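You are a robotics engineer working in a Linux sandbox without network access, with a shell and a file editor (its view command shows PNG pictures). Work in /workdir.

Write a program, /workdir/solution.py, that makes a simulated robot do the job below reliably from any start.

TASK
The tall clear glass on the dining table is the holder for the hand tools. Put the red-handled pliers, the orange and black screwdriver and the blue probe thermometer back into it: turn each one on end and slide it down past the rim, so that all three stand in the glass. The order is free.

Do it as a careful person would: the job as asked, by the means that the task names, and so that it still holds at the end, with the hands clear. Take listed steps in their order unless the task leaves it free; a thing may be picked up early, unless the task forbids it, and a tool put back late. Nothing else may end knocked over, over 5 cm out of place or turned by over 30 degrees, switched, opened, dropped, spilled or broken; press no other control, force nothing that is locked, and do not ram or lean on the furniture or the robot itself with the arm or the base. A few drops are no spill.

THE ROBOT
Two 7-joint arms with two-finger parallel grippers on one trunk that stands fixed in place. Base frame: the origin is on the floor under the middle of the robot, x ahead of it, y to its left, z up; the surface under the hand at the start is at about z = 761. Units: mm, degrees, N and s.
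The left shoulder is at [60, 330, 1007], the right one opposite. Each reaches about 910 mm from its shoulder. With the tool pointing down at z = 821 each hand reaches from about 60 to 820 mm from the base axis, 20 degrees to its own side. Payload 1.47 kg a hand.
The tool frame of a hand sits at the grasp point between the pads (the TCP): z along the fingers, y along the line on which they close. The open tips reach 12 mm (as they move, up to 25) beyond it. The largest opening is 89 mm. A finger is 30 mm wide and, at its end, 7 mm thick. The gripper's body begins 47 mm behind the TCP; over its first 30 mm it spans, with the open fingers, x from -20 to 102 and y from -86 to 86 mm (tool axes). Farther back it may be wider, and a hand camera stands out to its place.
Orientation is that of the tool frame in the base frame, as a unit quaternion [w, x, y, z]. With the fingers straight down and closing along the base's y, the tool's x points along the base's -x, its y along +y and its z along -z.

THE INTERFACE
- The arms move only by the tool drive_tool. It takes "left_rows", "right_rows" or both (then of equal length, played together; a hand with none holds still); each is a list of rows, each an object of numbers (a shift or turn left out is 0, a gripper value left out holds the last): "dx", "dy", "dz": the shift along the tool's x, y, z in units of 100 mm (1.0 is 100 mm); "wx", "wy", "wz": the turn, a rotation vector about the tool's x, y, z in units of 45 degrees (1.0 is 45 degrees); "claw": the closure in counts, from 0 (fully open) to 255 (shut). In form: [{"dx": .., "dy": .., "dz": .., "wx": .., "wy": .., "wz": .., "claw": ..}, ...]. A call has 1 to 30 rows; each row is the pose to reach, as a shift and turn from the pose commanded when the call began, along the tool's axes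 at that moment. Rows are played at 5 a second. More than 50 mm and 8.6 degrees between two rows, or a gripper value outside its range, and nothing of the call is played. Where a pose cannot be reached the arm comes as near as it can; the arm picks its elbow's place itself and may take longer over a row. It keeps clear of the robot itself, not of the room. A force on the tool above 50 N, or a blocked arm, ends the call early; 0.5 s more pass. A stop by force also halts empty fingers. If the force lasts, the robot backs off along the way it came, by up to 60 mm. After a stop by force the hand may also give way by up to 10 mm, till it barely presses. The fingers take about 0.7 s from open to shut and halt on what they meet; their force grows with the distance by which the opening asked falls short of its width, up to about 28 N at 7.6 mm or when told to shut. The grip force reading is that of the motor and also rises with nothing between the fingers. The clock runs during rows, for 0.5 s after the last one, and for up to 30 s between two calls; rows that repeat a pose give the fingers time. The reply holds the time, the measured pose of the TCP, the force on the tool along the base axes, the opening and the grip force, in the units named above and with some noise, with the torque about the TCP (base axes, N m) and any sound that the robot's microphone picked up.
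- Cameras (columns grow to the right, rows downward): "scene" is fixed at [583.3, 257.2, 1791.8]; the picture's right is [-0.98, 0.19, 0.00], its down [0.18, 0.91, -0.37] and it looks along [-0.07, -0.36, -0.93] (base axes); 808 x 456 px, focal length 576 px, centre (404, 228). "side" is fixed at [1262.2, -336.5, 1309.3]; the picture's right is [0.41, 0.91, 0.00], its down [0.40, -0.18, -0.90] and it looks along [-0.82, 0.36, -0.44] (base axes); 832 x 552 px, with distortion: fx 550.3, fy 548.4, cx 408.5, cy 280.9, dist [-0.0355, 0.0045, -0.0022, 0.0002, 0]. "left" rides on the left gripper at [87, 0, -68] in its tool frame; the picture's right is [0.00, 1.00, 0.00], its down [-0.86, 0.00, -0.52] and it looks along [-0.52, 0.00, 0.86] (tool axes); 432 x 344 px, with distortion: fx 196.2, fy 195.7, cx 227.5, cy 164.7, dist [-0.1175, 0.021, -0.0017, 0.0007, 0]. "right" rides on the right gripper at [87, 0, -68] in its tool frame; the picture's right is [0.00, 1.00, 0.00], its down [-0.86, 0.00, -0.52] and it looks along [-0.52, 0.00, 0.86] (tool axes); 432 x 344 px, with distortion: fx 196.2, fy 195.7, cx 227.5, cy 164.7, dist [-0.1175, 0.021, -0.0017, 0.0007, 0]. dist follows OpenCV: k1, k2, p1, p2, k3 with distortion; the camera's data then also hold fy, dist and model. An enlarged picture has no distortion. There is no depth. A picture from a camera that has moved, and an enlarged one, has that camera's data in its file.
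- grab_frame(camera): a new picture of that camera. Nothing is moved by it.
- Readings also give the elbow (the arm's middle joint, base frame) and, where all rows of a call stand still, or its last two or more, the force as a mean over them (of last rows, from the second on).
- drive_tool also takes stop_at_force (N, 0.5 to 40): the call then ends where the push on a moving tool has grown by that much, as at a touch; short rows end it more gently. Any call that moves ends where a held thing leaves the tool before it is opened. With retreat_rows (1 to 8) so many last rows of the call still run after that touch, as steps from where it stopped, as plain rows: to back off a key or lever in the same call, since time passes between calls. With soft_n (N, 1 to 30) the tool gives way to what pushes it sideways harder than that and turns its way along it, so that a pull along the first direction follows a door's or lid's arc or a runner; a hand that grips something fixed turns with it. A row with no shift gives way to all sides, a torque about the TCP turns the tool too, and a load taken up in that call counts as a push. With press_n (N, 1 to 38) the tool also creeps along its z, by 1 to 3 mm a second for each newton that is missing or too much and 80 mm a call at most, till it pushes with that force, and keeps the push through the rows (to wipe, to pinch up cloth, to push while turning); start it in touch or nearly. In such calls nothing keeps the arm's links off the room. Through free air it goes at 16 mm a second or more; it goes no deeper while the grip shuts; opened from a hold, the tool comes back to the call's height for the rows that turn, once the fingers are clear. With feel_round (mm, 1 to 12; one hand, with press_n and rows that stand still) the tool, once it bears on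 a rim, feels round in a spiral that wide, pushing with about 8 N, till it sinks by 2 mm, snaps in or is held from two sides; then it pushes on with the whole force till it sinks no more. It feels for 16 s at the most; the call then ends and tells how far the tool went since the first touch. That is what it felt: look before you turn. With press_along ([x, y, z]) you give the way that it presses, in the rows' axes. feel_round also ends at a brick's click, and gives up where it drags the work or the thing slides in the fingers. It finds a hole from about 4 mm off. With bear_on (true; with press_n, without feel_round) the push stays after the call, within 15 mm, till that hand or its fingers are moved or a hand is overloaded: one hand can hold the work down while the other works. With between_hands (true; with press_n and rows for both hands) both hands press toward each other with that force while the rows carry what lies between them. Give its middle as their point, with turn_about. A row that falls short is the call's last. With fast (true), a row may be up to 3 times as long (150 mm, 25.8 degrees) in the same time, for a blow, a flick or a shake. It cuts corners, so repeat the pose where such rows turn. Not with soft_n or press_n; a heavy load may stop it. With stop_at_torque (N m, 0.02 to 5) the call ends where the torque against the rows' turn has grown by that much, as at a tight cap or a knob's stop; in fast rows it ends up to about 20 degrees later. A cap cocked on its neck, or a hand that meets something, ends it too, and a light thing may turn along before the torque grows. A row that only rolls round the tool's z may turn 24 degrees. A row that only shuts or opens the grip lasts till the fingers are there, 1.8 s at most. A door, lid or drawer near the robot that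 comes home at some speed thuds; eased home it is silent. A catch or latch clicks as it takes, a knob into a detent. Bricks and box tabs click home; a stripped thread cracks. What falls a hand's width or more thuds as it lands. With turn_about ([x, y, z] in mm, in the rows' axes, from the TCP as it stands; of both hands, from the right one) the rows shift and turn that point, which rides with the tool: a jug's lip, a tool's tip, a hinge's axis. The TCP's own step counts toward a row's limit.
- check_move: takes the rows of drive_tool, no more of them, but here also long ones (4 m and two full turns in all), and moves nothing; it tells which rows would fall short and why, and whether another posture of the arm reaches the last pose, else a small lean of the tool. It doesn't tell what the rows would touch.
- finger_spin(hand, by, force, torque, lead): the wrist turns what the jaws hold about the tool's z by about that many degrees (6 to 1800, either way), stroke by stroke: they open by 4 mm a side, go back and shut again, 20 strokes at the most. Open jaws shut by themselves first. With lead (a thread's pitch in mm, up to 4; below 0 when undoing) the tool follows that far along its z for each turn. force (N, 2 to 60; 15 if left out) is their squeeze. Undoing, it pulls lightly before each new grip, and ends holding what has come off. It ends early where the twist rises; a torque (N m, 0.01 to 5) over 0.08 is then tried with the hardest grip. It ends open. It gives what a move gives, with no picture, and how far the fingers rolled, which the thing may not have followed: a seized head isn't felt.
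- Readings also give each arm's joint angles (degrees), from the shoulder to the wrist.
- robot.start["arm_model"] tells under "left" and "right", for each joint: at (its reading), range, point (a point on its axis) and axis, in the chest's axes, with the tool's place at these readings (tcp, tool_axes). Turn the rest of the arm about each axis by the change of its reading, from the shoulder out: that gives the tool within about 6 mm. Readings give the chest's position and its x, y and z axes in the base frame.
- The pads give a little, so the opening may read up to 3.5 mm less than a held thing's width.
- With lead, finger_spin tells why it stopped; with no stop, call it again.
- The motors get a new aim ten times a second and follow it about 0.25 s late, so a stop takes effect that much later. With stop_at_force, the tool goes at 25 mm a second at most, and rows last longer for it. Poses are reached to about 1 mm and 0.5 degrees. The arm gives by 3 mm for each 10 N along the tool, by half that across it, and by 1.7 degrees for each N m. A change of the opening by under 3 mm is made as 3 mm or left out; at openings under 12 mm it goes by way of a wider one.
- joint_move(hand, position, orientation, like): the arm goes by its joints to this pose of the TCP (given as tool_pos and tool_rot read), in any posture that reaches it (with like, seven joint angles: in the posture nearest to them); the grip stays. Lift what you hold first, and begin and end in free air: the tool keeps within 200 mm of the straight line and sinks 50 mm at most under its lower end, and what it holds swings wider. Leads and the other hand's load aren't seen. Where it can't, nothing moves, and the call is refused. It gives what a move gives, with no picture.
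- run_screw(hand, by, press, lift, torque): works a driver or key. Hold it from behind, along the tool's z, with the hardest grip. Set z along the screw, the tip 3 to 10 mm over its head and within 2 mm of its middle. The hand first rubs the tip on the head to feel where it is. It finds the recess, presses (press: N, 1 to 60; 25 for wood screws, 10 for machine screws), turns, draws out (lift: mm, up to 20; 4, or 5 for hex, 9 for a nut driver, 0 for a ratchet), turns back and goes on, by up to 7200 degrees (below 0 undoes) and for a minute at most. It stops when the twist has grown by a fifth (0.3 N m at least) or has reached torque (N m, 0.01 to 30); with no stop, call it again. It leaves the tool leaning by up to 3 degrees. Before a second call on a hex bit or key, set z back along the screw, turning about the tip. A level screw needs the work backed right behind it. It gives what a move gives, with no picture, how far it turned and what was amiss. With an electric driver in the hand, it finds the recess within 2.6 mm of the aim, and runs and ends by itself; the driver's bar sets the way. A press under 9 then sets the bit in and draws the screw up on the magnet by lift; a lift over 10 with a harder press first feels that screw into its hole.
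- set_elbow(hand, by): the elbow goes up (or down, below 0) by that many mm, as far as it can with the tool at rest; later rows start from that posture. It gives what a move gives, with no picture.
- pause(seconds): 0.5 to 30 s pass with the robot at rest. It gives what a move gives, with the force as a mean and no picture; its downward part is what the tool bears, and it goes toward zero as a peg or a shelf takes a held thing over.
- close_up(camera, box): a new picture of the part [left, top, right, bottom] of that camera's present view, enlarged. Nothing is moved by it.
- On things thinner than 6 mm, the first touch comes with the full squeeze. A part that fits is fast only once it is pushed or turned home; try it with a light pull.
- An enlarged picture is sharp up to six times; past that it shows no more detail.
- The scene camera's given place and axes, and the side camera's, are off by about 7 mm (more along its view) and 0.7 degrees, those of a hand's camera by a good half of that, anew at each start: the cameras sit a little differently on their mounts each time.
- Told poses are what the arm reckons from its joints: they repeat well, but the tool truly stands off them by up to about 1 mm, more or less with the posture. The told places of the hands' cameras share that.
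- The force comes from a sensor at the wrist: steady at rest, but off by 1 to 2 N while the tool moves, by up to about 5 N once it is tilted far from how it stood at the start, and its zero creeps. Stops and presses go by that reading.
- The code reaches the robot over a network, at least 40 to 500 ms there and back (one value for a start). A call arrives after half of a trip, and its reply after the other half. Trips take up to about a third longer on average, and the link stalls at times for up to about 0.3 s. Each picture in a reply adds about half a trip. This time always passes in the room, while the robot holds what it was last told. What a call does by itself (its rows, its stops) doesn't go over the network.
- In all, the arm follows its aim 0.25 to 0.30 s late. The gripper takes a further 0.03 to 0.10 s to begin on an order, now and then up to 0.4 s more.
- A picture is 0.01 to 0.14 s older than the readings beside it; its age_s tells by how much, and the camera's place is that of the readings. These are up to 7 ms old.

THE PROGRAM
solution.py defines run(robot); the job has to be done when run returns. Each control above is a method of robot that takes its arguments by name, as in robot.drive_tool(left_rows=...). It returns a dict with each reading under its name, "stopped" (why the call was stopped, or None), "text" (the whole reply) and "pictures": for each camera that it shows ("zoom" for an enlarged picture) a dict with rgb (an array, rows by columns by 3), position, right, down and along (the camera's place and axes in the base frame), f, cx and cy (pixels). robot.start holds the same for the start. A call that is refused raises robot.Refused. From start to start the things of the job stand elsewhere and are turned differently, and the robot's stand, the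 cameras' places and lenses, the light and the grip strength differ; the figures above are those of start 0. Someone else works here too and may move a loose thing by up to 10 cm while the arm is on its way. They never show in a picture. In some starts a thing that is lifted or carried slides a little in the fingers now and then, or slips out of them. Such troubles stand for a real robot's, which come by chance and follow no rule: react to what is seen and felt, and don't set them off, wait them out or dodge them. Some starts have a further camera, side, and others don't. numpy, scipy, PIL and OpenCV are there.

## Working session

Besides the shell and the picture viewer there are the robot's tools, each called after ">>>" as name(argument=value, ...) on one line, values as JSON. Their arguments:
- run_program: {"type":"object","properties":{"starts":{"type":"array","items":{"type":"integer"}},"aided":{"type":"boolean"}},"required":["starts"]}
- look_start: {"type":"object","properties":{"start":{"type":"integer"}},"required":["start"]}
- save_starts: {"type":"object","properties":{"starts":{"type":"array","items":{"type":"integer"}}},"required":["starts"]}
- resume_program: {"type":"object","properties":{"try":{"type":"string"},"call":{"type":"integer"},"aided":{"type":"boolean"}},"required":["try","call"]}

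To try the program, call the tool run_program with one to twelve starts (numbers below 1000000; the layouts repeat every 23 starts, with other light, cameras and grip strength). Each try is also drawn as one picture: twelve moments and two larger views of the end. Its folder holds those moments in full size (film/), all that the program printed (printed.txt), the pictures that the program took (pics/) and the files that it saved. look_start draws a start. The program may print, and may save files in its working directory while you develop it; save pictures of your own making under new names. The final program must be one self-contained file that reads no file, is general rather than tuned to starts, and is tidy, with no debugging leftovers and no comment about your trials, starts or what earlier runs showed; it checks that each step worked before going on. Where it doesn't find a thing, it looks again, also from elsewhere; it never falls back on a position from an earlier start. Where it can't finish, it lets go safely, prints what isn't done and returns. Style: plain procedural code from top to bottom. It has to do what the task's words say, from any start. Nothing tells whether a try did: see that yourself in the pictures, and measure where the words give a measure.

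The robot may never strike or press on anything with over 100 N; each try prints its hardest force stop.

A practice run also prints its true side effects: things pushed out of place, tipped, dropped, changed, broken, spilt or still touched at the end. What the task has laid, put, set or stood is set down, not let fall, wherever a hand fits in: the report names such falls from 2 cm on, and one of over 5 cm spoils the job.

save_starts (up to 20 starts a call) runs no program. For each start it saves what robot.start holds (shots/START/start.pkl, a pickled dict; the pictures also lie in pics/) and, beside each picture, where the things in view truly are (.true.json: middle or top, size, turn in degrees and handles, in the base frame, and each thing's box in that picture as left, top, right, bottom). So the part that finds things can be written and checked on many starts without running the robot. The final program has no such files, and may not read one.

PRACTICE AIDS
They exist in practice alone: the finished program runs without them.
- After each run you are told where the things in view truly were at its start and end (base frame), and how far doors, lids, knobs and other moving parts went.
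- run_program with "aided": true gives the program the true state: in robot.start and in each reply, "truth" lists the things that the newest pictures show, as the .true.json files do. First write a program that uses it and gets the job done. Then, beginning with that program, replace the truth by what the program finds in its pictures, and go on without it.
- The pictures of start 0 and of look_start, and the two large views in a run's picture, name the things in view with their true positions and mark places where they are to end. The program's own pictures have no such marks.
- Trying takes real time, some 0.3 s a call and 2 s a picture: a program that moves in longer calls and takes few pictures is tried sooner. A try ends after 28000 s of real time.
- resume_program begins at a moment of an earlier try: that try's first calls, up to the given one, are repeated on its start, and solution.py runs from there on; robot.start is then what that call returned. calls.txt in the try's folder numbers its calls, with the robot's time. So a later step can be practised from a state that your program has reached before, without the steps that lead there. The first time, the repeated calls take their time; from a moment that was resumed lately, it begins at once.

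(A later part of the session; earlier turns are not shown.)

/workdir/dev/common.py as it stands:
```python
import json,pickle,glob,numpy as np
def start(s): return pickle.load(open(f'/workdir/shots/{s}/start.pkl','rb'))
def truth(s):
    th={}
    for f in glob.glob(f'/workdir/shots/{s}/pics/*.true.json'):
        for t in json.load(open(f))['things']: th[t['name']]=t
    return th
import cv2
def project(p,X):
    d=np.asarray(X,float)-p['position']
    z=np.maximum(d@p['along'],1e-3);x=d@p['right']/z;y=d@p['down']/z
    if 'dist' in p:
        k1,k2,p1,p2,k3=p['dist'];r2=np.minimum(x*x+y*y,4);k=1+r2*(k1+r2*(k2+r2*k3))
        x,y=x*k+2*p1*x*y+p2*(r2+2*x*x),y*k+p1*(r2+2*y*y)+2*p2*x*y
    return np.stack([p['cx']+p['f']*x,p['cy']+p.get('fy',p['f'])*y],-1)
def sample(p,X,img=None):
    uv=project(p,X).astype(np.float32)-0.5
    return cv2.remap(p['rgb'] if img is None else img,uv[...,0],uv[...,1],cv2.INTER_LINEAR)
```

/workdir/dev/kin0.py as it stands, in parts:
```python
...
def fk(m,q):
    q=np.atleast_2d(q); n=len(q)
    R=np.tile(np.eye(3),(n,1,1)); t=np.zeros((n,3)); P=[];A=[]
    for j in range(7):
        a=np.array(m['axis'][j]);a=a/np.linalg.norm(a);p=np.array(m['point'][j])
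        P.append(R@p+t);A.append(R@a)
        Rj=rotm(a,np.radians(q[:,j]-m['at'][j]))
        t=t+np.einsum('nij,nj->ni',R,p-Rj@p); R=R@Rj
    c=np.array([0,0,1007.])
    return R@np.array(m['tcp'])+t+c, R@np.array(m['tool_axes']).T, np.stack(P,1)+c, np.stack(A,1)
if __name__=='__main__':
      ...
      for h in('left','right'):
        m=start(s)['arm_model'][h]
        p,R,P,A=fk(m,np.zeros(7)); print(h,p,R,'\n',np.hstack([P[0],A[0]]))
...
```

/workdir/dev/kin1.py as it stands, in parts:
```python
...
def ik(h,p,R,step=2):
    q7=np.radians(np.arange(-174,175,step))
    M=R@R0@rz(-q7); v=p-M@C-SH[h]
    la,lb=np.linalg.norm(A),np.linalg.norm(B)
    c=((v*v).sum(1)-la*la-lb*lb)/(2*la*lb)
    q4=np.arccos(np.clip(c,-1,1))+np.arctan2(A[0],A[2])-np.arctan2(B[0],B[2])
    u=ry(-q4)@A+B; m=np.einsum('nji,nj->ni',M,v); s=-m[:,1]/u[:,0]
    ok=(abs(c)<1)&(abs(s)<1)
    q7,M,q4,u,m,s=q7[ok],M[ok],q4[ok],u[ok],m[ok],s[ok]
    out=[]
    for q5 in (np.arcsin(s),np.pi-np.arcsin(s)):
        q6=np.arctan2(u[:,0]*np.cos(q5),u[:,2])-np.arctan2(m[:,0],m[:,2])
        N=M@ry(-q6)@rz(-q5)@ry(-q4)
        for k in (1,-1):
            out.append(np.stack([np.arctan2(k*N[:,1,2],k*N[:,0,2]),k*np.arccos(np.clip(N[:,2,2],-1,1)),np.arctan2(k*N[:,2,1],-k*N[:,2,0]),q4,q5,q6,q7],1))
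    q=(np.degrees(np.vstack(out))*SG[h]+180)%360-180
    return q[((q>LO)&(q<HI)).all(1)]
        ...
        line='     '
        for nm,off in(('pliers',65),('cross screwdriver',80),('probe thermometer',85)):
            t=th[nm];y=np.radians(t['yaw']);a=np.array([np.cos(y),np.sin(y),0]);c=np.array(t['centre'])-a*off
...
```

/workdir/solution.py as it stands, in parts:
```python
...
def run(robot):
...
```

View /workdir/m0.png

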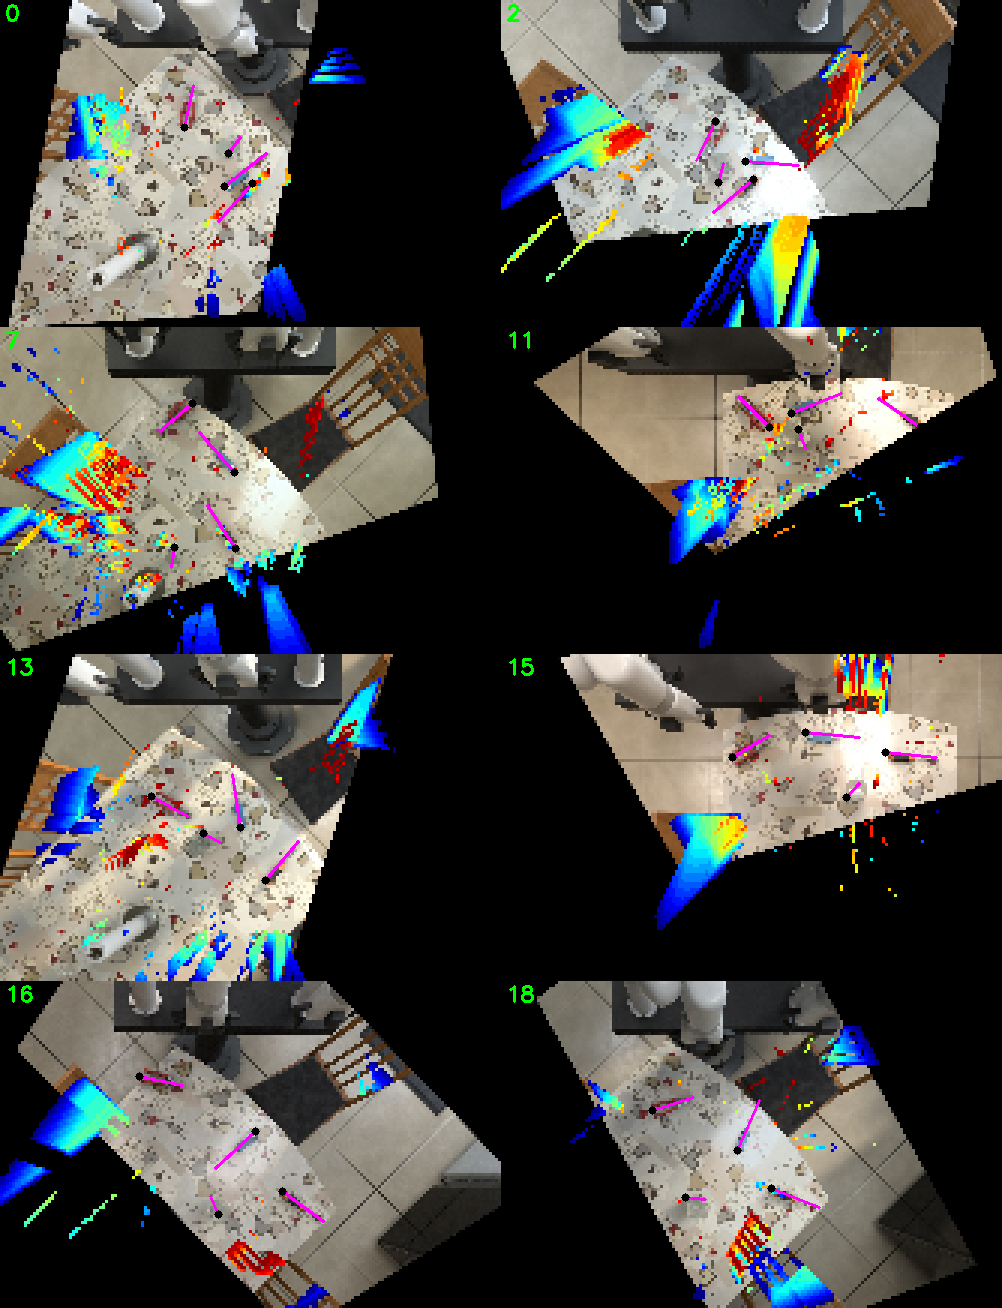

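```bash
cd /workdir/dev; cat > p1_arm.py <<'E'
import cv2
import numpy as np
from scipy import ndimage, optimize
from scipy.spatial.transform import Rotation

HANDS = ("left", "right")
UP = np.array([0.0, 0.0, 1.0])
TABLE_Z = 761.0

# The glass: height, thickness of its bottom, radii (mm).
GLASS_HEIGHT, GLASS_FLOOR = 150.0, 12.0
RIM_RADIUS, FOOT_RADIUS = 38.5, 30.0


def chain(stations, colour, side=0.0, step=6.0):
    """Balls (x, y, z, radius) with a colour along stations (x, y, radius) of a tool's part."""
    x, y, radius = np.array(stations, float).T
    at = np.linspace(x[0], x[-1], max(2, round((x[-1] - x[0]) / step) + 1))
    return [((a, side * np.interp(a, x, y), 0.0, np.interp(a, x, radius)), colour) for a in at]


# A tool's frame has its origin at the rear end, x towards the tip and z towards the side it lies on.
# height: of its axis over the table; grip: where to hold it for the glass; balance: where to hold it to lay it elsewhere.
PLIER_HANDLE = [(7, 20.7, 7.2), (40, 20.7, 7.5), (70, 18.5, 7.8), (95, 15.0, 8.8)]
TOOLS = {
    "pliers": dict(
        length=174.0, width=56.0, height=8.0, grip=17.0, balance=(70.0,), gap=1.0,
        parts=chain(PLIER_HANDLE, "red", 1) + chain(PLIER_HANDLE, "red", -1)
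        + chain([(112, 0, 12), (150, 0, 12), (167, 0, 7)], "steel", step=11)),
    "screwdriver": dict(
        length=204.0, width=33.0, height=15.5, grip=25.0, balance=(50.0, 35.0), gap=4.0,
        parts=chain([(14, 0, 14.5), (16, 0, 15.5)], "orange") + chain([(32, 0, 16), (55, 0, 16), (72, 0, 14)], "black")
        + chain([(88, 0, 12.5), (93, 0, 12.5)], "orange") + chain([(108, 0, 3), (201, 0, 3)], "steel", step=8)),
    "thermometer": dict(
        length=215.0, width=32.0, height=8.0, grip=30.0, balance=(55.0,), gap=1.0,
        parts=chain([(8, 8, 8), (92, 8, 8)], "blue", 1) + chain([(8, 8, 8), (92, 8, 8)], "blue", -1)
        + chain([(103, 0, 2), (213, 0, 2)], "steel", step=8)),
}
BALLS = {name: np.array([ball for ball, _ in tool["parts"]]) for name, tool in TOOLS.items()}

# The hand behind its fingers as balls in the tool frame, and the robot's own stand in the base frame.
HAND_BALLS = np.array([(0, 56, -45, 26), (0, -56, -45, 26), (0, 0, -70, 30), (0, 35, -90, 38), (0, -35, -90, 38),
                       (45, 0, -72, 26), (82, 0, -70, 28), (0, 0, -140, 48), (0, 0, -195, 48), (0, 0, -247, 52)], float)
STAND_BALLS = np.array([(-20, 0, z, 45) for z in range(780, 1700, 60)]
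                       + [(60, y, 660, 120) for y in range(-420, 421, 70)], float)


# ---------------------------------------------------------------- geometry

def unit(v):
    return v / np.linalg.norm(v, axis=-1, keepdims=True)


def level(angle):
    """The level direction at this angle (radians) from the base's x."""
    return np.array([np.cos(angle), np.sin(angle), 0.0])


def bearing(v):
    return np.arctan2(v[1], v[0])


def frame(origin, x, z):
    """The pose with this origin and x axis, and with its z axis as near to z as can be."""
    x = unit(np.asarray(x, float))
    y = unit(np.cross(z, x))
    pose = np.eye(4)
    pose[:3] = np.stack([x, y, np.cross(x, y), origin], 1)
    return pose


def step(shift=(0, 0, 0), turn=(0, 0, 0)):
    """The pose made of a shift (mm) and a rotation vector (degrees)."""
    pose = np.eye(4)
    pose[:3, :3] = Rotation.from_rotvec(turn, degrees=True).as_matrix()
    pose[:3, 3] = shift
    return pose


def shifted(pose, shift):
    pose = pose.copy()
    pose[:3, 3] += shift
    return pose


def carried(pose, points):
    """Points, or balls with their radius, taken from the frame of a pose (or of many) to the base frame."""
    points = np.asarray(points, float)
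    moved = points[..., :3] @ np.swapaxes(pose[..., :3, :3], -1, -2) + pose[..., None, :3, 3]
    extra = np.broadcast_to(points[..., 3:], moved.shape[:-1] + (points.shape[-1] - 3,))
    return np.concatenate([moved, extra], -1)


def apart(a, b):
    """Distance (mm) and angle (degrees) between two poses."""
    turn = Rotation.from_matrix(a[:3, :3].T @ b[:3, :3]).magnitude()
    return np.linalg.norm(a[:3, 3] - b[:3, 3]), np.degrees(turn)


def lying(job, name, x, y, yaw):
    """The pose of a tool that lies on the table with its rear end at x, y."""
    return frame([x, y, job["table"] + TOOLS[name]["height"]], level(yaw), -UP)


def tip_of(name, pose):
    return pose[:3, 3] + TOOLS[name]["length"] * pose[:3, 0]


# ---------------------------------------------------------------- the arms' kinematics

def about_z(angle):
    c, s, o = np.cos(angle), np.sin(angle), np.zeros_like(angle)
    return np.stack([c, -s, o, s, c, o, o, o, o + 1], -1).reshape(np.shape(angle) + (3, 3))


def about_y(angle):
    c, s, o = np.cos(angle), np.sin(angle), np.zeros_like(angle)
    return np.stack([c, o, s, o, o + 1, o, -s, o, c], -1).reshape(np.shape(angle) + (3, 3))


def measure_arm(start, hand):
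    """Link vectors of an arm with all joints at zero, where its axes lie along z and y in turn."""
    model = start["arm_model"][hand]
    undo, points, signs = np.eye(4), [], []
    for axis, point, angle in zip(model["axis"], model["point"], model["at"]):
        points.append(carried(undo, [point])[0])
        signs.append(np.sign((undo[:3, :3] @ axis).sum()))
        undo = undo @ step(point, -angle * unit(np.array(axis))) @ step(-np.array(point))
    flat = np.array([1, 0, 1])
    low, high = np.array(model["range"]).T
    return dict(shoulder=points[0] + start["chest position"], signs=np.array(signs),
                upper=(points[3] - points[0]) * flat, fore=(points[5] - points[3]) * flat,
                hand=(carried(undo, [model["tcp"]])[0] - points[5]) * flat,
                axes=np.round(undo[:3, :3] @ np.array(model["tool_axes"]).T),
                low=np.maximum(low, [-175, -110, -175, 0, -175, -80, -175]),
                high=np.minimum(high, [175, 110, 175, 170, 175, 150, 175]))


def forward(arm, joints):
    """Tool poses, elbows and wrists for rows of joint angles."""
    q = np.radians(np.atleast_2d(joints) * arm["signs"]).T
    upper = about_z(q[0]) @ about_y(q[1]) @ about_z(q[2])
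    fore = upper @ about_y(q[3])
    hand = fore @ about_z(q[4]) @ about_y(q[5])
    elbow = arm["shoulder"] + upper @ arm["upper"]
    wrist = elbow + fore @ arm["fore"]
    pose = np.tile(np.eye(4), (len(elbow), 1, 1))
    pose[:, :3, :3] = hand @ about_z(q[6]) @ arm["axes"]
    pose[:, :3, 3] = wrist + hand @ arm["hand"]
    return pose, elbow, wrist


def straight_elbow(arm):
    """The elbow's angle (radians) with the arm stretched."""
    return np.arctan2(arm["upper"][0], arm["upper"][2]) - np.arctan2(arm["fore"][0], arm["fore"][2])


def inverse(arm, pose):
    """Postures that reach a pose: for each angle of the last joint, the others follow in closed form."""
    q7 = np.radians(np.arange(-174.0, 175.0, 2.0))
    hand = pose[:3, :3] @ arm["axes"].T @ about_z(-q7)
    span = pose[:3, 3] - hand @ arm["hand"] - arm["shoulder"]
    a, b = np.linalg.norm(arm["upper"]), np.linalg.norm(arm["fore"])
    cosine = ((span ** 2).sum(1) - a * a - b * b) / (2 * a * b)
    q4 = np.arccos(np.clip(cosine, -1, 1)) + straight_elbow(arm)
    in_fore = about_y(-q4) @ arm["upper"] + arm["fore"]
    in_hand = np.einsum("nji,nj->ni", hand, span)
    sine = -in_hand[:, 1] / in_fore[:, 0]
    valid = (abs(cosine) < 1) & (abs(sine) < 1)
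    q7, hand, q4, in_fore, in_hand, sine = (np.concatenate([v[valid]] * 2) for v in (q7, hand, q4, in_fore, in_hand, sine))
    q5 = np.where(np.arange(len(sine)) < len(sine) / 2, np.arcsin(sine), np.pi - np.arcsin(sine))
    q6 = np.arctan2(in_fore[:, 0] * np.cos(q5), in_fore[:, 2]) - np.arctan2(in_hand[:, 0], in_hand[:, 2])
    upper = hand @ about_y(-q6) @ about_z(-q5) @ about_y(-q4)
    found = [np.stack([np.arctan2(k * upper[:, 1, 2], k * upper[:, 0, 2]), k * np.arccos(np.clip(upper[:, 2, 2], -1, 1)),
                       np.arctan2(k * upper[:, 2, 1], -k * upper[:, 2, 0]), q4, q5, q6, q7], 1) for k in (1, -1)]
    joints = (np.degrees(np.vstack(found)) * arm["signs"] + 180) % 360 - 180
    usable = ((joints > arm["low"] + 5) & (joints < arm["high"] - 5)).all(1) & (abs(joints[:, 2]) < 120)
    return joints[usable & (joints[:, 3] > np.degrees(straight_elbow(arm)) + 8)]


def arm_balls(arm, joints):
    """Tool poses, and balls that cover hand and links, for rows of joint angles."""
    pose, elbow, wrist = forward(arm, joints)
    links = [wrist + k * (elbow - wrist) for k in (0, 0.25, 0.5, 0.75, 1)] + [(elbow + arm["shoulder"]) / 2]
    links = np.concatenate([np.stack(links, 1), np.full((len(pose), len(links), 1), 65.0)], -1)
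    return pose, np.concatenate([carried(pose, HAND_BALLS), links], 1)


def finger_reach(opening):
    """How far the finger tips stand out beyond the TCP: they swing on an arc as they close."""
    return np.sqrt(55.0 ** 2 - (opening / 2 - 8.9) ** 2) - 30.0


def finger_balls(opening):
    tip = finger_reach(opening)
    return np.array([(x, side * (opening / 2 + r - 0.5), tip - back, r) for side in (1, -1)
                     for back, r, across in ((4, 4.5, (-11, -4, 4, 11)), (15, 6, (-9, 0, 9)), (30, 9, (-7, 7))) for x in across])
E
python3 - <<'E'
exec(open('p1_arm.py').read())
from common import *
d=start(0)
for h in HANDS:
    a=measure_arm(d,h);print(a)
    P,e,w=forward(a,d[h+'_joint angles']);print(P[0,:3,3],d[h+'_tool_pos'])
    q=inverse(a,P[0]);print(len(q),abs(forward(a,q)[0]-P).max())
    import time;t=time.time()
    for i in range(100):inverse(a,P[0])
    print((time.time()-t)*10,'ms')
p=d['pictures']['side']
for u,v in((314,247),(128,270),(135,322),(513,258),(465,224)):
    r=p['along']+p['right']*(u-p['cx'])/p['f']+p['down']*(v-p['cy'])/p['f'];print(p['position']+r*(740-p['position'][2])/r[2])
E
```

```text
{'shoulder': array([  59.9,  329.9, 1007.1]), 'signs': array([-1.,  1., -1.,  1., -1.,  1., -1.]), 'upper': array([ 52.51666154,   0.        , 293.03013337]), 'fore': array([-77.43427815,  -0.        , 342.49525917]), 'hand': array([-76.02229799,   0.        , 246.80624949]), 'axes': array([[-1.,  0.,  0.],
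       [-0., -1.,  0.],
       [ 0.,  0.,  1.]]), 'low': array([-175., -110., -175.,    0., -175.,  -80., -175.]), 'high': array([175., 110., 175., 170., 175., 150., 175.])}
[ 369.64408422  130.41479116 1185.41376145] [369.2, 129.9, 1185.3]
52 6.821210263296962e-13
0.26768922805786133 ms
{'shoulder': array([  59.9, -330.1, 1007.1]), 'signs': array([1., 1., 1., 1., 1., 1., 1.]), 'upper': array([ 52.55935184,  -0.        , 292.9847713 ]), 'fore': array([-77.55491156,   0.        , 342.45448155]), 'hand': array([-76.0278683 ,  -0.        , 246.78786594]), 'axes': array([[-1.,  0., -0.],
       [-0., -1., -0.],
       [-0., -0.,  1.]]), 'low': array([-175., -110., -175.,    0., -175.,  -80., -175.]), 'high': array([175., 110., 175., 170., 175., 150., 175.])}
[ 350.24987396 -174.71865722 1222.7830898 ] [350.7, -174.7, 1223.1]
54 5.684341886080801e-13
0.28704404830932617 ms
[-91.12458444 -14.2860758  740.        ]
[-132.84948174 -469.2920724   740.        ]
[ 148.88501071 -452.95457899  740.        ]
[187.5944764  433.41021724 740.        ]
[-82.62253922 443.7286689  740.        ]
```

```bash
cd /workdir/dev; sed -i 's/(-20, 0, z, 45)/(-90, 0, z, 45)/; s/grip=17.0/grip=24.0/; s/grip=25.0/grip=30.0/; s/height=8.0, grip=30.0/height=8.0, grip=34.0/' p1_arm.py
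sed -i 's/^from scipy.spatial.transform import Rotation/from scipy.spatial.distance import cdist\nfrom scipy.spatial.transform import Rotation/' p1_arm.py
cat > p2_plan.py <<'E'


# ---------------------------------------------------------------- what is in the way

def other(hand):
    return HANDS[1 - HANDS.index(hand)]


def glass_balls(job):
    if job["glass"] is None:
        return np.zeros((0, 4))
    heights = np.linspace(20, GLASS_HEIGHT - 20, 7)
    radii = np.interp(heights, [0, GLASS_HEIGHT], [FOOT_RADIUS, RIM_RADIUS]) + 2
    wall = [(*job["glass"], job["table"] + h, r) for h, r in zip(heights, radii)]
    rim = [(*(rim_centre(job) + RIM_RADIUS * level(a)), 4) for a in np.linspace(0, 2 * np.pi, 16, endpoint=False)]
    return np.array(wall + rim)


def rim_centre(job):
    return np.array([*job["glass"], job["table"] + GLASS_HEIGHT])


def obstacles(job, but=None):
    """Balls that cover the stand, the glass and the tools other than one."""
    tools = [carried(pose, BALLS[name]) for name, pose in job["tools"].items() if name != but]
    return np.vstack([STAND_BALLS, glass_balls(job)] + tools)


def gap_between(balls, others):
    """The least gap between each set of balls and the others."""
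    flat = balls.reshape(-1, 4)
    gaps = (cdist(flat[:, :3], others[:, :3]) - others[:, 3]).min(1) - flat[:, 3]
    return gaps.reshape(balls.shape[:-1]).min(-1)


def over_table(job, balls):
    return (balls[..., 2] - balls[..., 3]).min(-1) - job["table"]


def map_value(chart, points):
    cells = np.round((points[..., :2] - MAP_CORNER) / MAP_CELL).astype(int)
    return chart[cells[..., 0].clip(0, chart.shape[0] - 1), cells[..., 1].clip(0, chart.shape[1] - 1)]


def trespass(job, balls):
    """How far low parts stand out over the table's edge, where the chairs are."""
    beyond = balls[..., 3] - map_value(job["roaming"], balls)
    low = job["table"] + CHAIR_HEIGHT - balls[..., 2] + balls[..., 3]
    return np.maximum(np.minimum(beyond, low), 0).max(-1)


def below(value, limit):
    """A cost that is nothing from the limit on, and one at zero."""
    return (np.maximum(limit - value, 0) / limit) ** 2


# ---------------------------------------------------------------- choosing postures and paths

def strain(arm, joints):
    """The cost of postures by how near they are to limits, to a stretched arm or to a twisted one."""
    margins = np.minimum(joints - arm["low"], arm["high"] - joints)
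    bend = joints[:, 3] - np.degrees(straight_elbow(arm))
    return (3 * below(margins, 25).sum(1) + 6 * below(bend, 32)
            + 0.6 * (joints[:, 2] / 90) ** 2 + 0.3 * (joints[:, 4] / 90) ** 2)


def postures(job, hand, poses, others):
    """The cheapest run of postures through these poses, as (cost, postures), or None."""
    arm = job["arms"][hand]
    totals, runs = np.zeros(1), [[]]
    for pose in poses:
        joints = inverse(arm, pose)
        if not len(joints):
            return None
        costs = np.tile(strain(arm, joints)[:, None] / len(poses), (1, len(runs))) + totals
        if runs[0]:
            change = abs(joints[:, None] - np.array([run[-1] for run in runs])).max(-1)
            costs += np.where(change < 60, (change / 50) ** 2, np.inf)
        best = np.argsort(costs.min(1))[:36:3]
        balls = arm_balls(arm, joints[best])[1]
        links = balls[:, len(HAND_BALLS):]
        room = np.minimum(gap_between(links, others), over_table(job, links))
        extra = np.where(room > 10, 3 * below(room, 70) + (trespass(job, balls) / 70) ** 2, np.inf)
        totals = costs[best].min(1) + extra / len(poses)
        runs = [runs[costs[i].argmin()] + [joints[i]] for i in best]
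    return (totals.min(), runs[totals.argmin()]) if np.isfinite(totals.min()) else None


def path_cost(job, hand, stops, others):
    """The cost of going through these postures by the joints, or infinity if something is in the way."""
    arm = job["arms"][hand]
    legs = [np.linspace(a, b, 2 + int(abs(b - a).max() / 4)) for a, b in zip(stops, stops[1:])]
    pose, balls = arm_balls(arm, np.vstack(legs))
    ends = carried(pose, [(0, 30, 0, 28), (0, -30, 0, 28)])
    overhang = 0.0
    if job["held"] and job["held"]["hand"] == hand:
        load = carried(pose @ job["held"]["in_hand"], BALLS[job["held"]["name"]][::2])
        ends = np.concatenate([ends, load], 1)
        overhang = below(map_value(job["area"], load[:, len(load[0]) // 2]), 100).mean()
    balls = np.concatenate([balls, ends], 1)
    room = np.minimum(gap_between(balls, others), over_table(job, balls))
    if room.min() < min(10, room[0] - 2, room[-1] - 2):
        return np.inf
    length = sum(abs(b - a).max() for a, b in zip(stops, stops[1:])) / 200
    length += np.linalg.norm(np.diff(pose[:, :3, 3], axis=0), axis=1).sum() / 600
    near = below(room, 60)
    return length + 8 * near.mean() + 4 * near.max() + (trespass(job, balls).max() / 70) ** 2 + 2 * overhang


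def find_path(job, hand, goal):
    """Postures to pass on the way to the goal, or None."""
    arm, begin = job["arms"][hand], joints_of(job, hand)
    idle = arm_balls(job["arms"][other(hand)], joints_of(job, other(hand)))[1][0]
    others = np.vstack([obstacles(job, job["held"] and job["held"]["name"]), idle])
    best = [begin, begin + (goal - begin) / 3, goal - (goal - begin) / 3, goal]
    cost = path_cost(job, hand, best, others)
    chance = np.random.default_rng(0)
    for attempt in range(400):
        if attempt >= 120 and np.isfinite(cost):
            break
        spread = chance.choice([4, 10, 20]) if np.isfinite(cost) else 30
        nudge = chance.normal(0, spread, 7) * chance.choice([0, 1], 7)
        stops = list(best)
        for k in ([1], [2], [1, 2])[attempt % 3]:
            stops[k] = np.clip(stops[k] + nudge, arm["low"] + 6, arm["high"] - 6)
        new_cost = path_cost(job, hand, stops, others) if min(q[3] for q in stops[1:3]) > 32 else np.inf
        if new_cost < cost - 0.02:
            best, cost = stops, new_cost
    return best[1:] if np.isfinite(cost) else None


# ---------------------------------------------------------------- choosing grips

def make_grip(name, at, lean, roll=0.0):
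    """The hand's pose in a tool's frame: fingers leaning towards the tip by lean, with the camera on the upper side."""
    tool = TOOLS[name]
    gap = 1.0 if roll else tool["gap"]
    sine, cosine = np.sin(np.radians(abs(roll))), np.cos(np.radians(roll))
    depth = (tool["height"] - gap - (tool["width"] / 2 + 7) * sine) / cosine - 15 * np.sin(np.radians(abs(lean)))
    return (step((at, 0, 0), (roll, 0, 0)) @ step((0, 0, depth), (0, lean, 0))
            @ step((0, 0, -finger_reach(tool["width"])), (0, 0, 0 if lean > 0 else 180)))


def hover_over(pose, grip, height=HOVER):
    """The hand's pose before it goes down to this grip on a lying tool."""
    return shifted(pose @ grip, height * unit(np.cross(pose[:3, 0], (pose @ grip)[:3, 1])) * -np.sign(grip[0, 0]))


def reach_for(job, hand, name, pose, grip, others):
    """Cost, hover posture and finger opening for taking or laying down a tool with this grip, or None."""
    down, hover = pose @ grip, hover_over(pose, grip)
    found = postures(job, hand, [down, hover], others)
    if found is None:
        return None
    way = np.stack([shifted(down, k * (hover - down)[:3, 3]) for k in (0, 0.15, 0.3, 0.6, 1)])
    room = gap_between(carried(way, HAND_BALLS), others).min()
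    width, best = TOOLS[name]["width"], None
    for side in (11, 8, 5):
        spare = min(side, gap_between(carried(way, finger_balls(width + 2 * side)), others).min())
        if best is None or spare > best[0]:
            best = spare, width + 2 * side
    if room < 4 or best[0] < 0.5:
        return None
    return found[0] + 3 * below(room, 35) + 3 * below(best[0], 8), found[1][1], best[1]


def standing(job, name, heading, at_rim, at_floor, height=0.0):
    """The pose of a tool in the glass, with its lower side towards the heading, raised along itself by height.

    at_rim and at_floor: where its axis passes these levels, ahead of and left of the glass's middle.
    """
    across = np.stack([level(heading), level(heading + np.pi / 2)])
    top = rim_centre(job) + np.asarray(at_rim) @ across
    foot = rim_centre(job) + np.asarray(at_floor) @ across - (GLASS_HEIGHT - GLASS_FLOOR) * UP
    along = unit(foot - top)
    return frame(foot - (TOOLS[name]["length"] + height) * along, along, level(heading))


def way_in(job, hand, name, grip, heading, others):
    """Cost and first posture for sliding a tool into the glass with this grip and heading, or None."""
    at_rim, at_floor = SEATS[name]
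    above = standing(job, name, heading, at_rim, at_floor, GLASS_HEIGHT + 15) @ grip
    down = standing(job, name, heading, at_rim, at_floor) @ grip
    found = postures(job, hand, [down, above, shifted(above, -STAND_OFF * level(heading))], others)
    return found and (found[0], found[1][2])


def ways_in(job, name, others):
    """For each hand and lean of the fingers, the best way into the glass as (cost, heading, posture)."""
    ways = {}
    for hand in HANDS:
        for lean, lean_cost in LEANS.items():
            grip = make_grip(name, TOOLS[name]["grip"], lean)
            for swing in range(-40, 41, 10):
                heading = job["heading"] + np.radians(swing)
                found = way_in(job, hand, name, grip, heading, others)
                cost = found and found[0] + lean_cost + (swing / 16) ** 2
                if found and cost < ways.get((hand, lean), [np.inf])[0]:
                    ways[hand, lean] = cost, heading, found[1]
    return ways


def direct_plans(job, name, pose, ways, others):
    """Plans that take a lying tool straight to the glass, the cheapest first."""
    plans = []
    for (hand, lean), (cost, heading, _) in ways.items():
        grip = make_grip(name, TOOLS[name]["grip"], lean)
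        found = reach_for(job, hand, name, pose, grip, others)
        if found:
            plans.append(dict(cost=cost + found[0], hand=hand, grip=grip, posture=found[1], opening=found[2],
                              heading=heading, rest=None, lean=lean))
    return sorted(plans, key=lambda plan: plan["cost"])


def any_grips(job, name, others):
    """Plans that only take a tool up, the cheapest first."""
    plans = []
    rolls = (0, -10, 10, -20, 20) if name == "screwdriver" else (0,)
    for hand in HANDS:
        for at in TOOLS[name]["balance"]:
            for lean in (-50, -40, -30, -15, -1, 1, 15, 30, 40, 50):
                for roll in rolls:
                    grip = make_grip(name, at, lean, roll)
                    found = reach_for(job, hand, name, job["tools"][name], grip, others)
                    if found:
                        plans.append(dict(cost=found[0] + (lean / 45) ** 2 + (roll / 16) ** 2, hand=hand, grip=grip,
                                          posture=found[1], opening=found[2], lean=(at, lean, roll)))
    return sorted(plans, key=lambda plan: plan["cost"])


def resting_places(job, name, ways, others):
    """Free places on the table from which a tool goes easily to the glass, as (cost, pose), the cheapest first."""
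    now = job["tools"][name]
    places = []
    for x in np.arange(300, 800, 50):
        for y in np.arange(-400, 750, 50):
            for yaw in np.radians(np.arange(0, 360, 30)):
                pose = lying(job, name, *(np.array([x, y]) - 60 * level(yaw)[:2]), yaw)
                balls = carried(pose, BALLS[name][::3])
                edge, free = map_value(job["area"], balls).min(), map_value(job["bare"], balls).min()
                if edge < 50 or free < 30:
                    continue
                room = gap_between(balls, others)
                if room > 35:
                    carry = np.linalg.norm(pose[:3, 3] - now[:3, 3]) / 400 + apart(pose, now)[1] / 150
                    places.append((carry + 3 * below(room, 110) + 3 * below(edge, 130) + 2 * below(free, 70), pose))
    good_ways = dict(sorted(ways.items(), key=lambda way: way[1][0])[:3])
    rated = []
    for cost, pose in sorted(places, key=lambda place: place[0])[:400]:
        plans = direct_plans(job, name, pose, good_ways, others)
        if plans:
            rated.append((cost + plans[0]["cost"], pose))
    return sorted(rated, key=lambda place: place[0])


def choose_plan(job, name):
    """How to take a tool: straight to the glass or, if that is awkward, first to a better place on the table."""
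    others = obstacles(job, name)
    ways = ways_in(job, name, np.vstack([STAND_BALLS, glass_balls(job)]))
    plans = direct_plans(job, name, job["tools"][name], ways, others)[:1]
    if not ways or (plans and plans[0]["cost"] < min(way[0] for way in ways.values()) + DETOUR_COST):
        return plans[0] if plans else None
    grips = any_grips(job, name, others)
    grips = [plan for hand in HANDS for plan in [p for p in grips if p["hand"] == hand][:4]]
    for cost, pose in resting_places(job, name, ways, others)[:40]:
        for plan in grips:
            found = reach_for(job, plan["hand"], name, pose, plan["grip"], others)
            if found:
                turn = abs(found[1] - plan["posture"]).max() / 150
                plans.append(dict(plan, cost=plan["cost"] + found[0] + cost + turn + 1, rest=pose))
    return min(plans, key=lambda plan: plan["cost"], default=None)


def choose_heading(job):
    """The side from which all tools go in: one that suits both arms, or else the arm that reaches the glass."""
    others = np.vstack([STAND_BALLS, glass_balls(job)])
    grip = make_grip("screwdriver", TOOLS["screwdriver"]["grip"], 25)
    rated = []
    for heading in np.radians(np.arange(-90, 91, 5)):
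        found = [way_in(job, hand, "screwdriver", grip, heading, others) for hand in HANDS]
        costs = sorted(min(way[0], 6) if way else 7 for way in found)
        rated.append((2 * costs[0] + costs[1], heading))
    return min(rated)[1]
E
python3 - <<'E'
s=open('p1_arm.py').read()
s=s.replace('''

# ---------------------------------------------------------------- geometry''','''
# Where each tool's axis is to pass the rim and the floor of the glass, ahead of and left of its middle as the hand sees it.
SEATS = {"pliers": ((16, 0), (2, 0)), "screwdriver": ((4, 0), (-11, 0)), "thermometer": ((-20, 0), (-17, 8))}
LEANS = {12: 0.5, 22: 0.0, 32: 0.3, 42: 1.2}  # leans of the fingers towards the tip (degrees), with their cost
HOVER = 80.0  # height from which the hand goes down to a lying tool
STAND_OFF = 80.0  # how far before the glass a tool is brought upright
DETOUR_COST = 3.5  # what a straight plan may cost beyond the best, before laying the tool elsewhere is weighed
CHAIR_HEIGHT = 300.0  # over the table

# Maps of the table: the corner and cell size (mm), and the number of cells along x and y.
MAP_CORNER, MAP_CELL, MAP_SHAPE = np.array([0.0, -750.0]), 2.5, (520, 720)


# ---------------------------------------------------------------- geometry''')
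open('p1_arm.py','w').write(s)
E
cat > truthjob.py <<'E'
NAMES={'pliers':'pliers','cross screwdriver':'screwdriver','probe thermometer':'thermometer'}
def true_pose(job,t):
    name=NAMES[t['name']];y=np.radians(t['yaw']);c=np.array(t['centre'][:2])-level(y)[:2]*TOOLS[name]['length']/2
    if name=='pliers': c=c+7.5*level(y+np.pi/2)[:2]
    return lying(job,name,c[0],c[1],y)
def hull_map(points):
    img=np.zeros(MAP_SHAPE,np.uint8)
    cv2.fillConvexPoly(img,cv2.convexHull(((np.array(points)[:,:2]-MAP_CORNER)/MAP_CELL)[:,::-1].astype(np.int32)),1)
    return (ndimage.distance_transform_edt(img)-ndimage.distance_transform_edt(1-img))*MAP_CELL
def truth_job(start,things):
    job=dict(now=dict(start),arms={h:measure_arm(start,h) for h in HANDS},table=TABLE_Z,tools={},held=None,glass=None)
    for t in things:
        if t['name'] in NAMES: job['tools'][NAMES[t['name']]]=true_pose(job,t)
        if t['name']=='pint glass': job['glass']=np.array(t['centre'][:2])
    pts=[job['glass']]+[(p[:3,3]+90*p[:3,0])[:2] for p in job['tools'].values()]
    job['area']=hull_map(pts)+70; job['bare']=job['area']
    job['roaming']=hull_map(pts+[a['shoulder'][:2] for a in job['arms'].values()])+90
    return job
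E
cat > t_plan.py <<'E'
import time,sys
for f in('p1_arm.py','p2_plan.py','truthjob.py'):exec(open(f).read())
from common import start,truth
np.set_printoptions(precision=0,suppress=True,linewidth=200)
for s in range(23):
    job=truth_job(start(s),truth(s).values());t=time.time()
    job['heading']=choose_heading(job);line=f"{s} hd {np.degrees(job['heading']):.0f}"
    for name in TOOLS:
        for k in range(2):
            p=choose_plan(job,name)
            if p is None: line+=f' | {name[:2]} NONE';break
            line+=f" | {name[:2]} {p['hand'][0]} {p['lean']} c{p['cost']:.1f} o{p['opening']-TOOLS[name]['width']:.0f}"
            if p['rest'] is None: line+=f" h{np.degrees(p['heading']-job['heading']):.0f}";break
            job['tools'][name]=p['rest'];line+=f" ->{p['rest'][:2,3]}"
        del job['tools'][name]
    print(line,f'{time.time()-t:.1f}s')
E
python3 t_plan.py
```

```text
0 hd 40 | pl l 12 c1.2 o22 h0 | sc l 22 c0.5 o22 h0 | th l (55.0, -1, 0) c6.5 o22 ->[ 448. -130.] | th l 22 c0.4 o22 h0 1.2s
1 hd 35 | pl l 22 c0.3 o22 h0 | sc l 22 c0.8 o22 h0 | th l 22 c0.4 o22 h0 0.6s
2 hd -35 | pl r 22 c0.4 o22 h0 | sc l 22 c0.9 o22 h0 | th r 12 c1.8 o22 h0 0.6s
3 hd -40 | pl r 22 c0.8 o22 h0 | sc r 22 c0.4 o22 h0 | th r 22 c0.5 o22 h0 0.6s
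4 hd -10 | pl l 22 c0.7 o22 h0 | sc l 22 c0.7 o22 h0 | th l 22 c0.6 o22 h0 0.5s
5 hd -20 | pl r 22 c1.0 o22 h0 | sc r 22 c0.5 o22 h0 | th l 22 c0.7 o22 h0 0.6s
6 hd -5 | pl l 22 c0.6 o22 h0 | sc l 12 c1.5 o22 h0 | th l 22 c0.7 o22 h0 0.5s
7 hd -90 | pl NONE | sc NONE | th NONE 0.1s
8 hd -40 | pl l 22 c0.6 o22 h0 | sc l 22 c0.5 o22 h0 | th l (55.0, 1, 0) c3.8 o22 ->[548.  20.] | th r 22 c0.4 o22 h0 1.3s
9 hd -15 | pl l 22 c0.5 o22 h0 | sc r 22 c0.5 o22 h0 | th r 22 c0.7 o22 h0 0.6s
10 hd -90 | pl NONE | sc NONE | th NONE 0.1s
11 hd 65 | pl l 22 c1.1 o22 h0 | sc l 12 c2.3 o22 h0 | th r (55.0, -1, 0) c5.3 o22 ->[350. 140.] | th l 22 c0.8 o22 h0 1.5s
12 hd -35 | pl r 22 c0.4 o22 h0 | sc l 22 c0.7 o22 h0 | th l 22 c0.5 o22 h0 0.5s
13 hd -35 | pl r 12 c1.3 o22 h0 | sc l (50.0, -30, -10) c6.2 o22 ->[ 600. -210.] | sc r 22 c0.5 o22 h0 | th l 12 c3.7 o22 h0 1.1s
14 hd -40 | pl r 22 c0.6 o22 h0 | sc l (35.0, -15, 0) c5.6 o22 ->[700. 160.] | sc l 22 c0.6 o22 h0 | th r 22 c0.4 o22 h0 1.1s
15 hd -70 | pl l 12 c1.9 o22 h0 | sc l 22 c0.8 o22 h0 | th l 22 c1.4 o22 h0 0.4s
16 hd -90 | pl NONE | sc NONE | th l 12 c7.7 o22 h40 0.1s
17 hd -90 | pl NONE | sc NONE | th NONE 0.1s
18 hd 25 | pl r 12 c2.1 o22 h0 | sc l (35.0, 1, -20) c4.6 o22 ->[ 720. -102.] | sc r 22 c0.7 o22 h0 | th r (55.0, 1, 0) c3.0 o22 ->[ 700. -110.] | th r 22 c0.7 o22 h0 2.6s
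19 hd -15 | pl l 22 c1.0 o22 h0 | sc l (35.0, -15, 0) c3.6 o22 ->[ 620. -102.] | sc r 22 c0.5 o22 h0 | th l 22 c0.7 o22 h0 2.1s
20 hd 25 | pl l 22 c0.4 o22 h0 | sc l (50.0, 1, 10) c7.7 o22 ->[498. -80.] | sc l 22 c0.4 o22 h0 | th r 22 c0.5 o22 h0 1.2s
21 hd 15 | pl l 22 c0.5 o22 h0 | sc l (50.0, -15, -10) c5.3 o22 ->[ 470. -202.] | sc r 22 c0.7 o22 h0 | th l (55.0, -15, 0) c2.9 o22 ->[570. -52.] | th l 22 c0.5 o22 h0 1.9s
22 hd 0 | pl l 22 c0.7 o22 h0 | sc l (50.0, 1, -20) c6.6 o22 ->[ 398. -130.] | sc l 22 c0.7 o22 h0 | th l (55.0, -50, 0) c4.8 o22 ->[602. -20.] | th l 22 c0.6 o22 h0 2.3s
```

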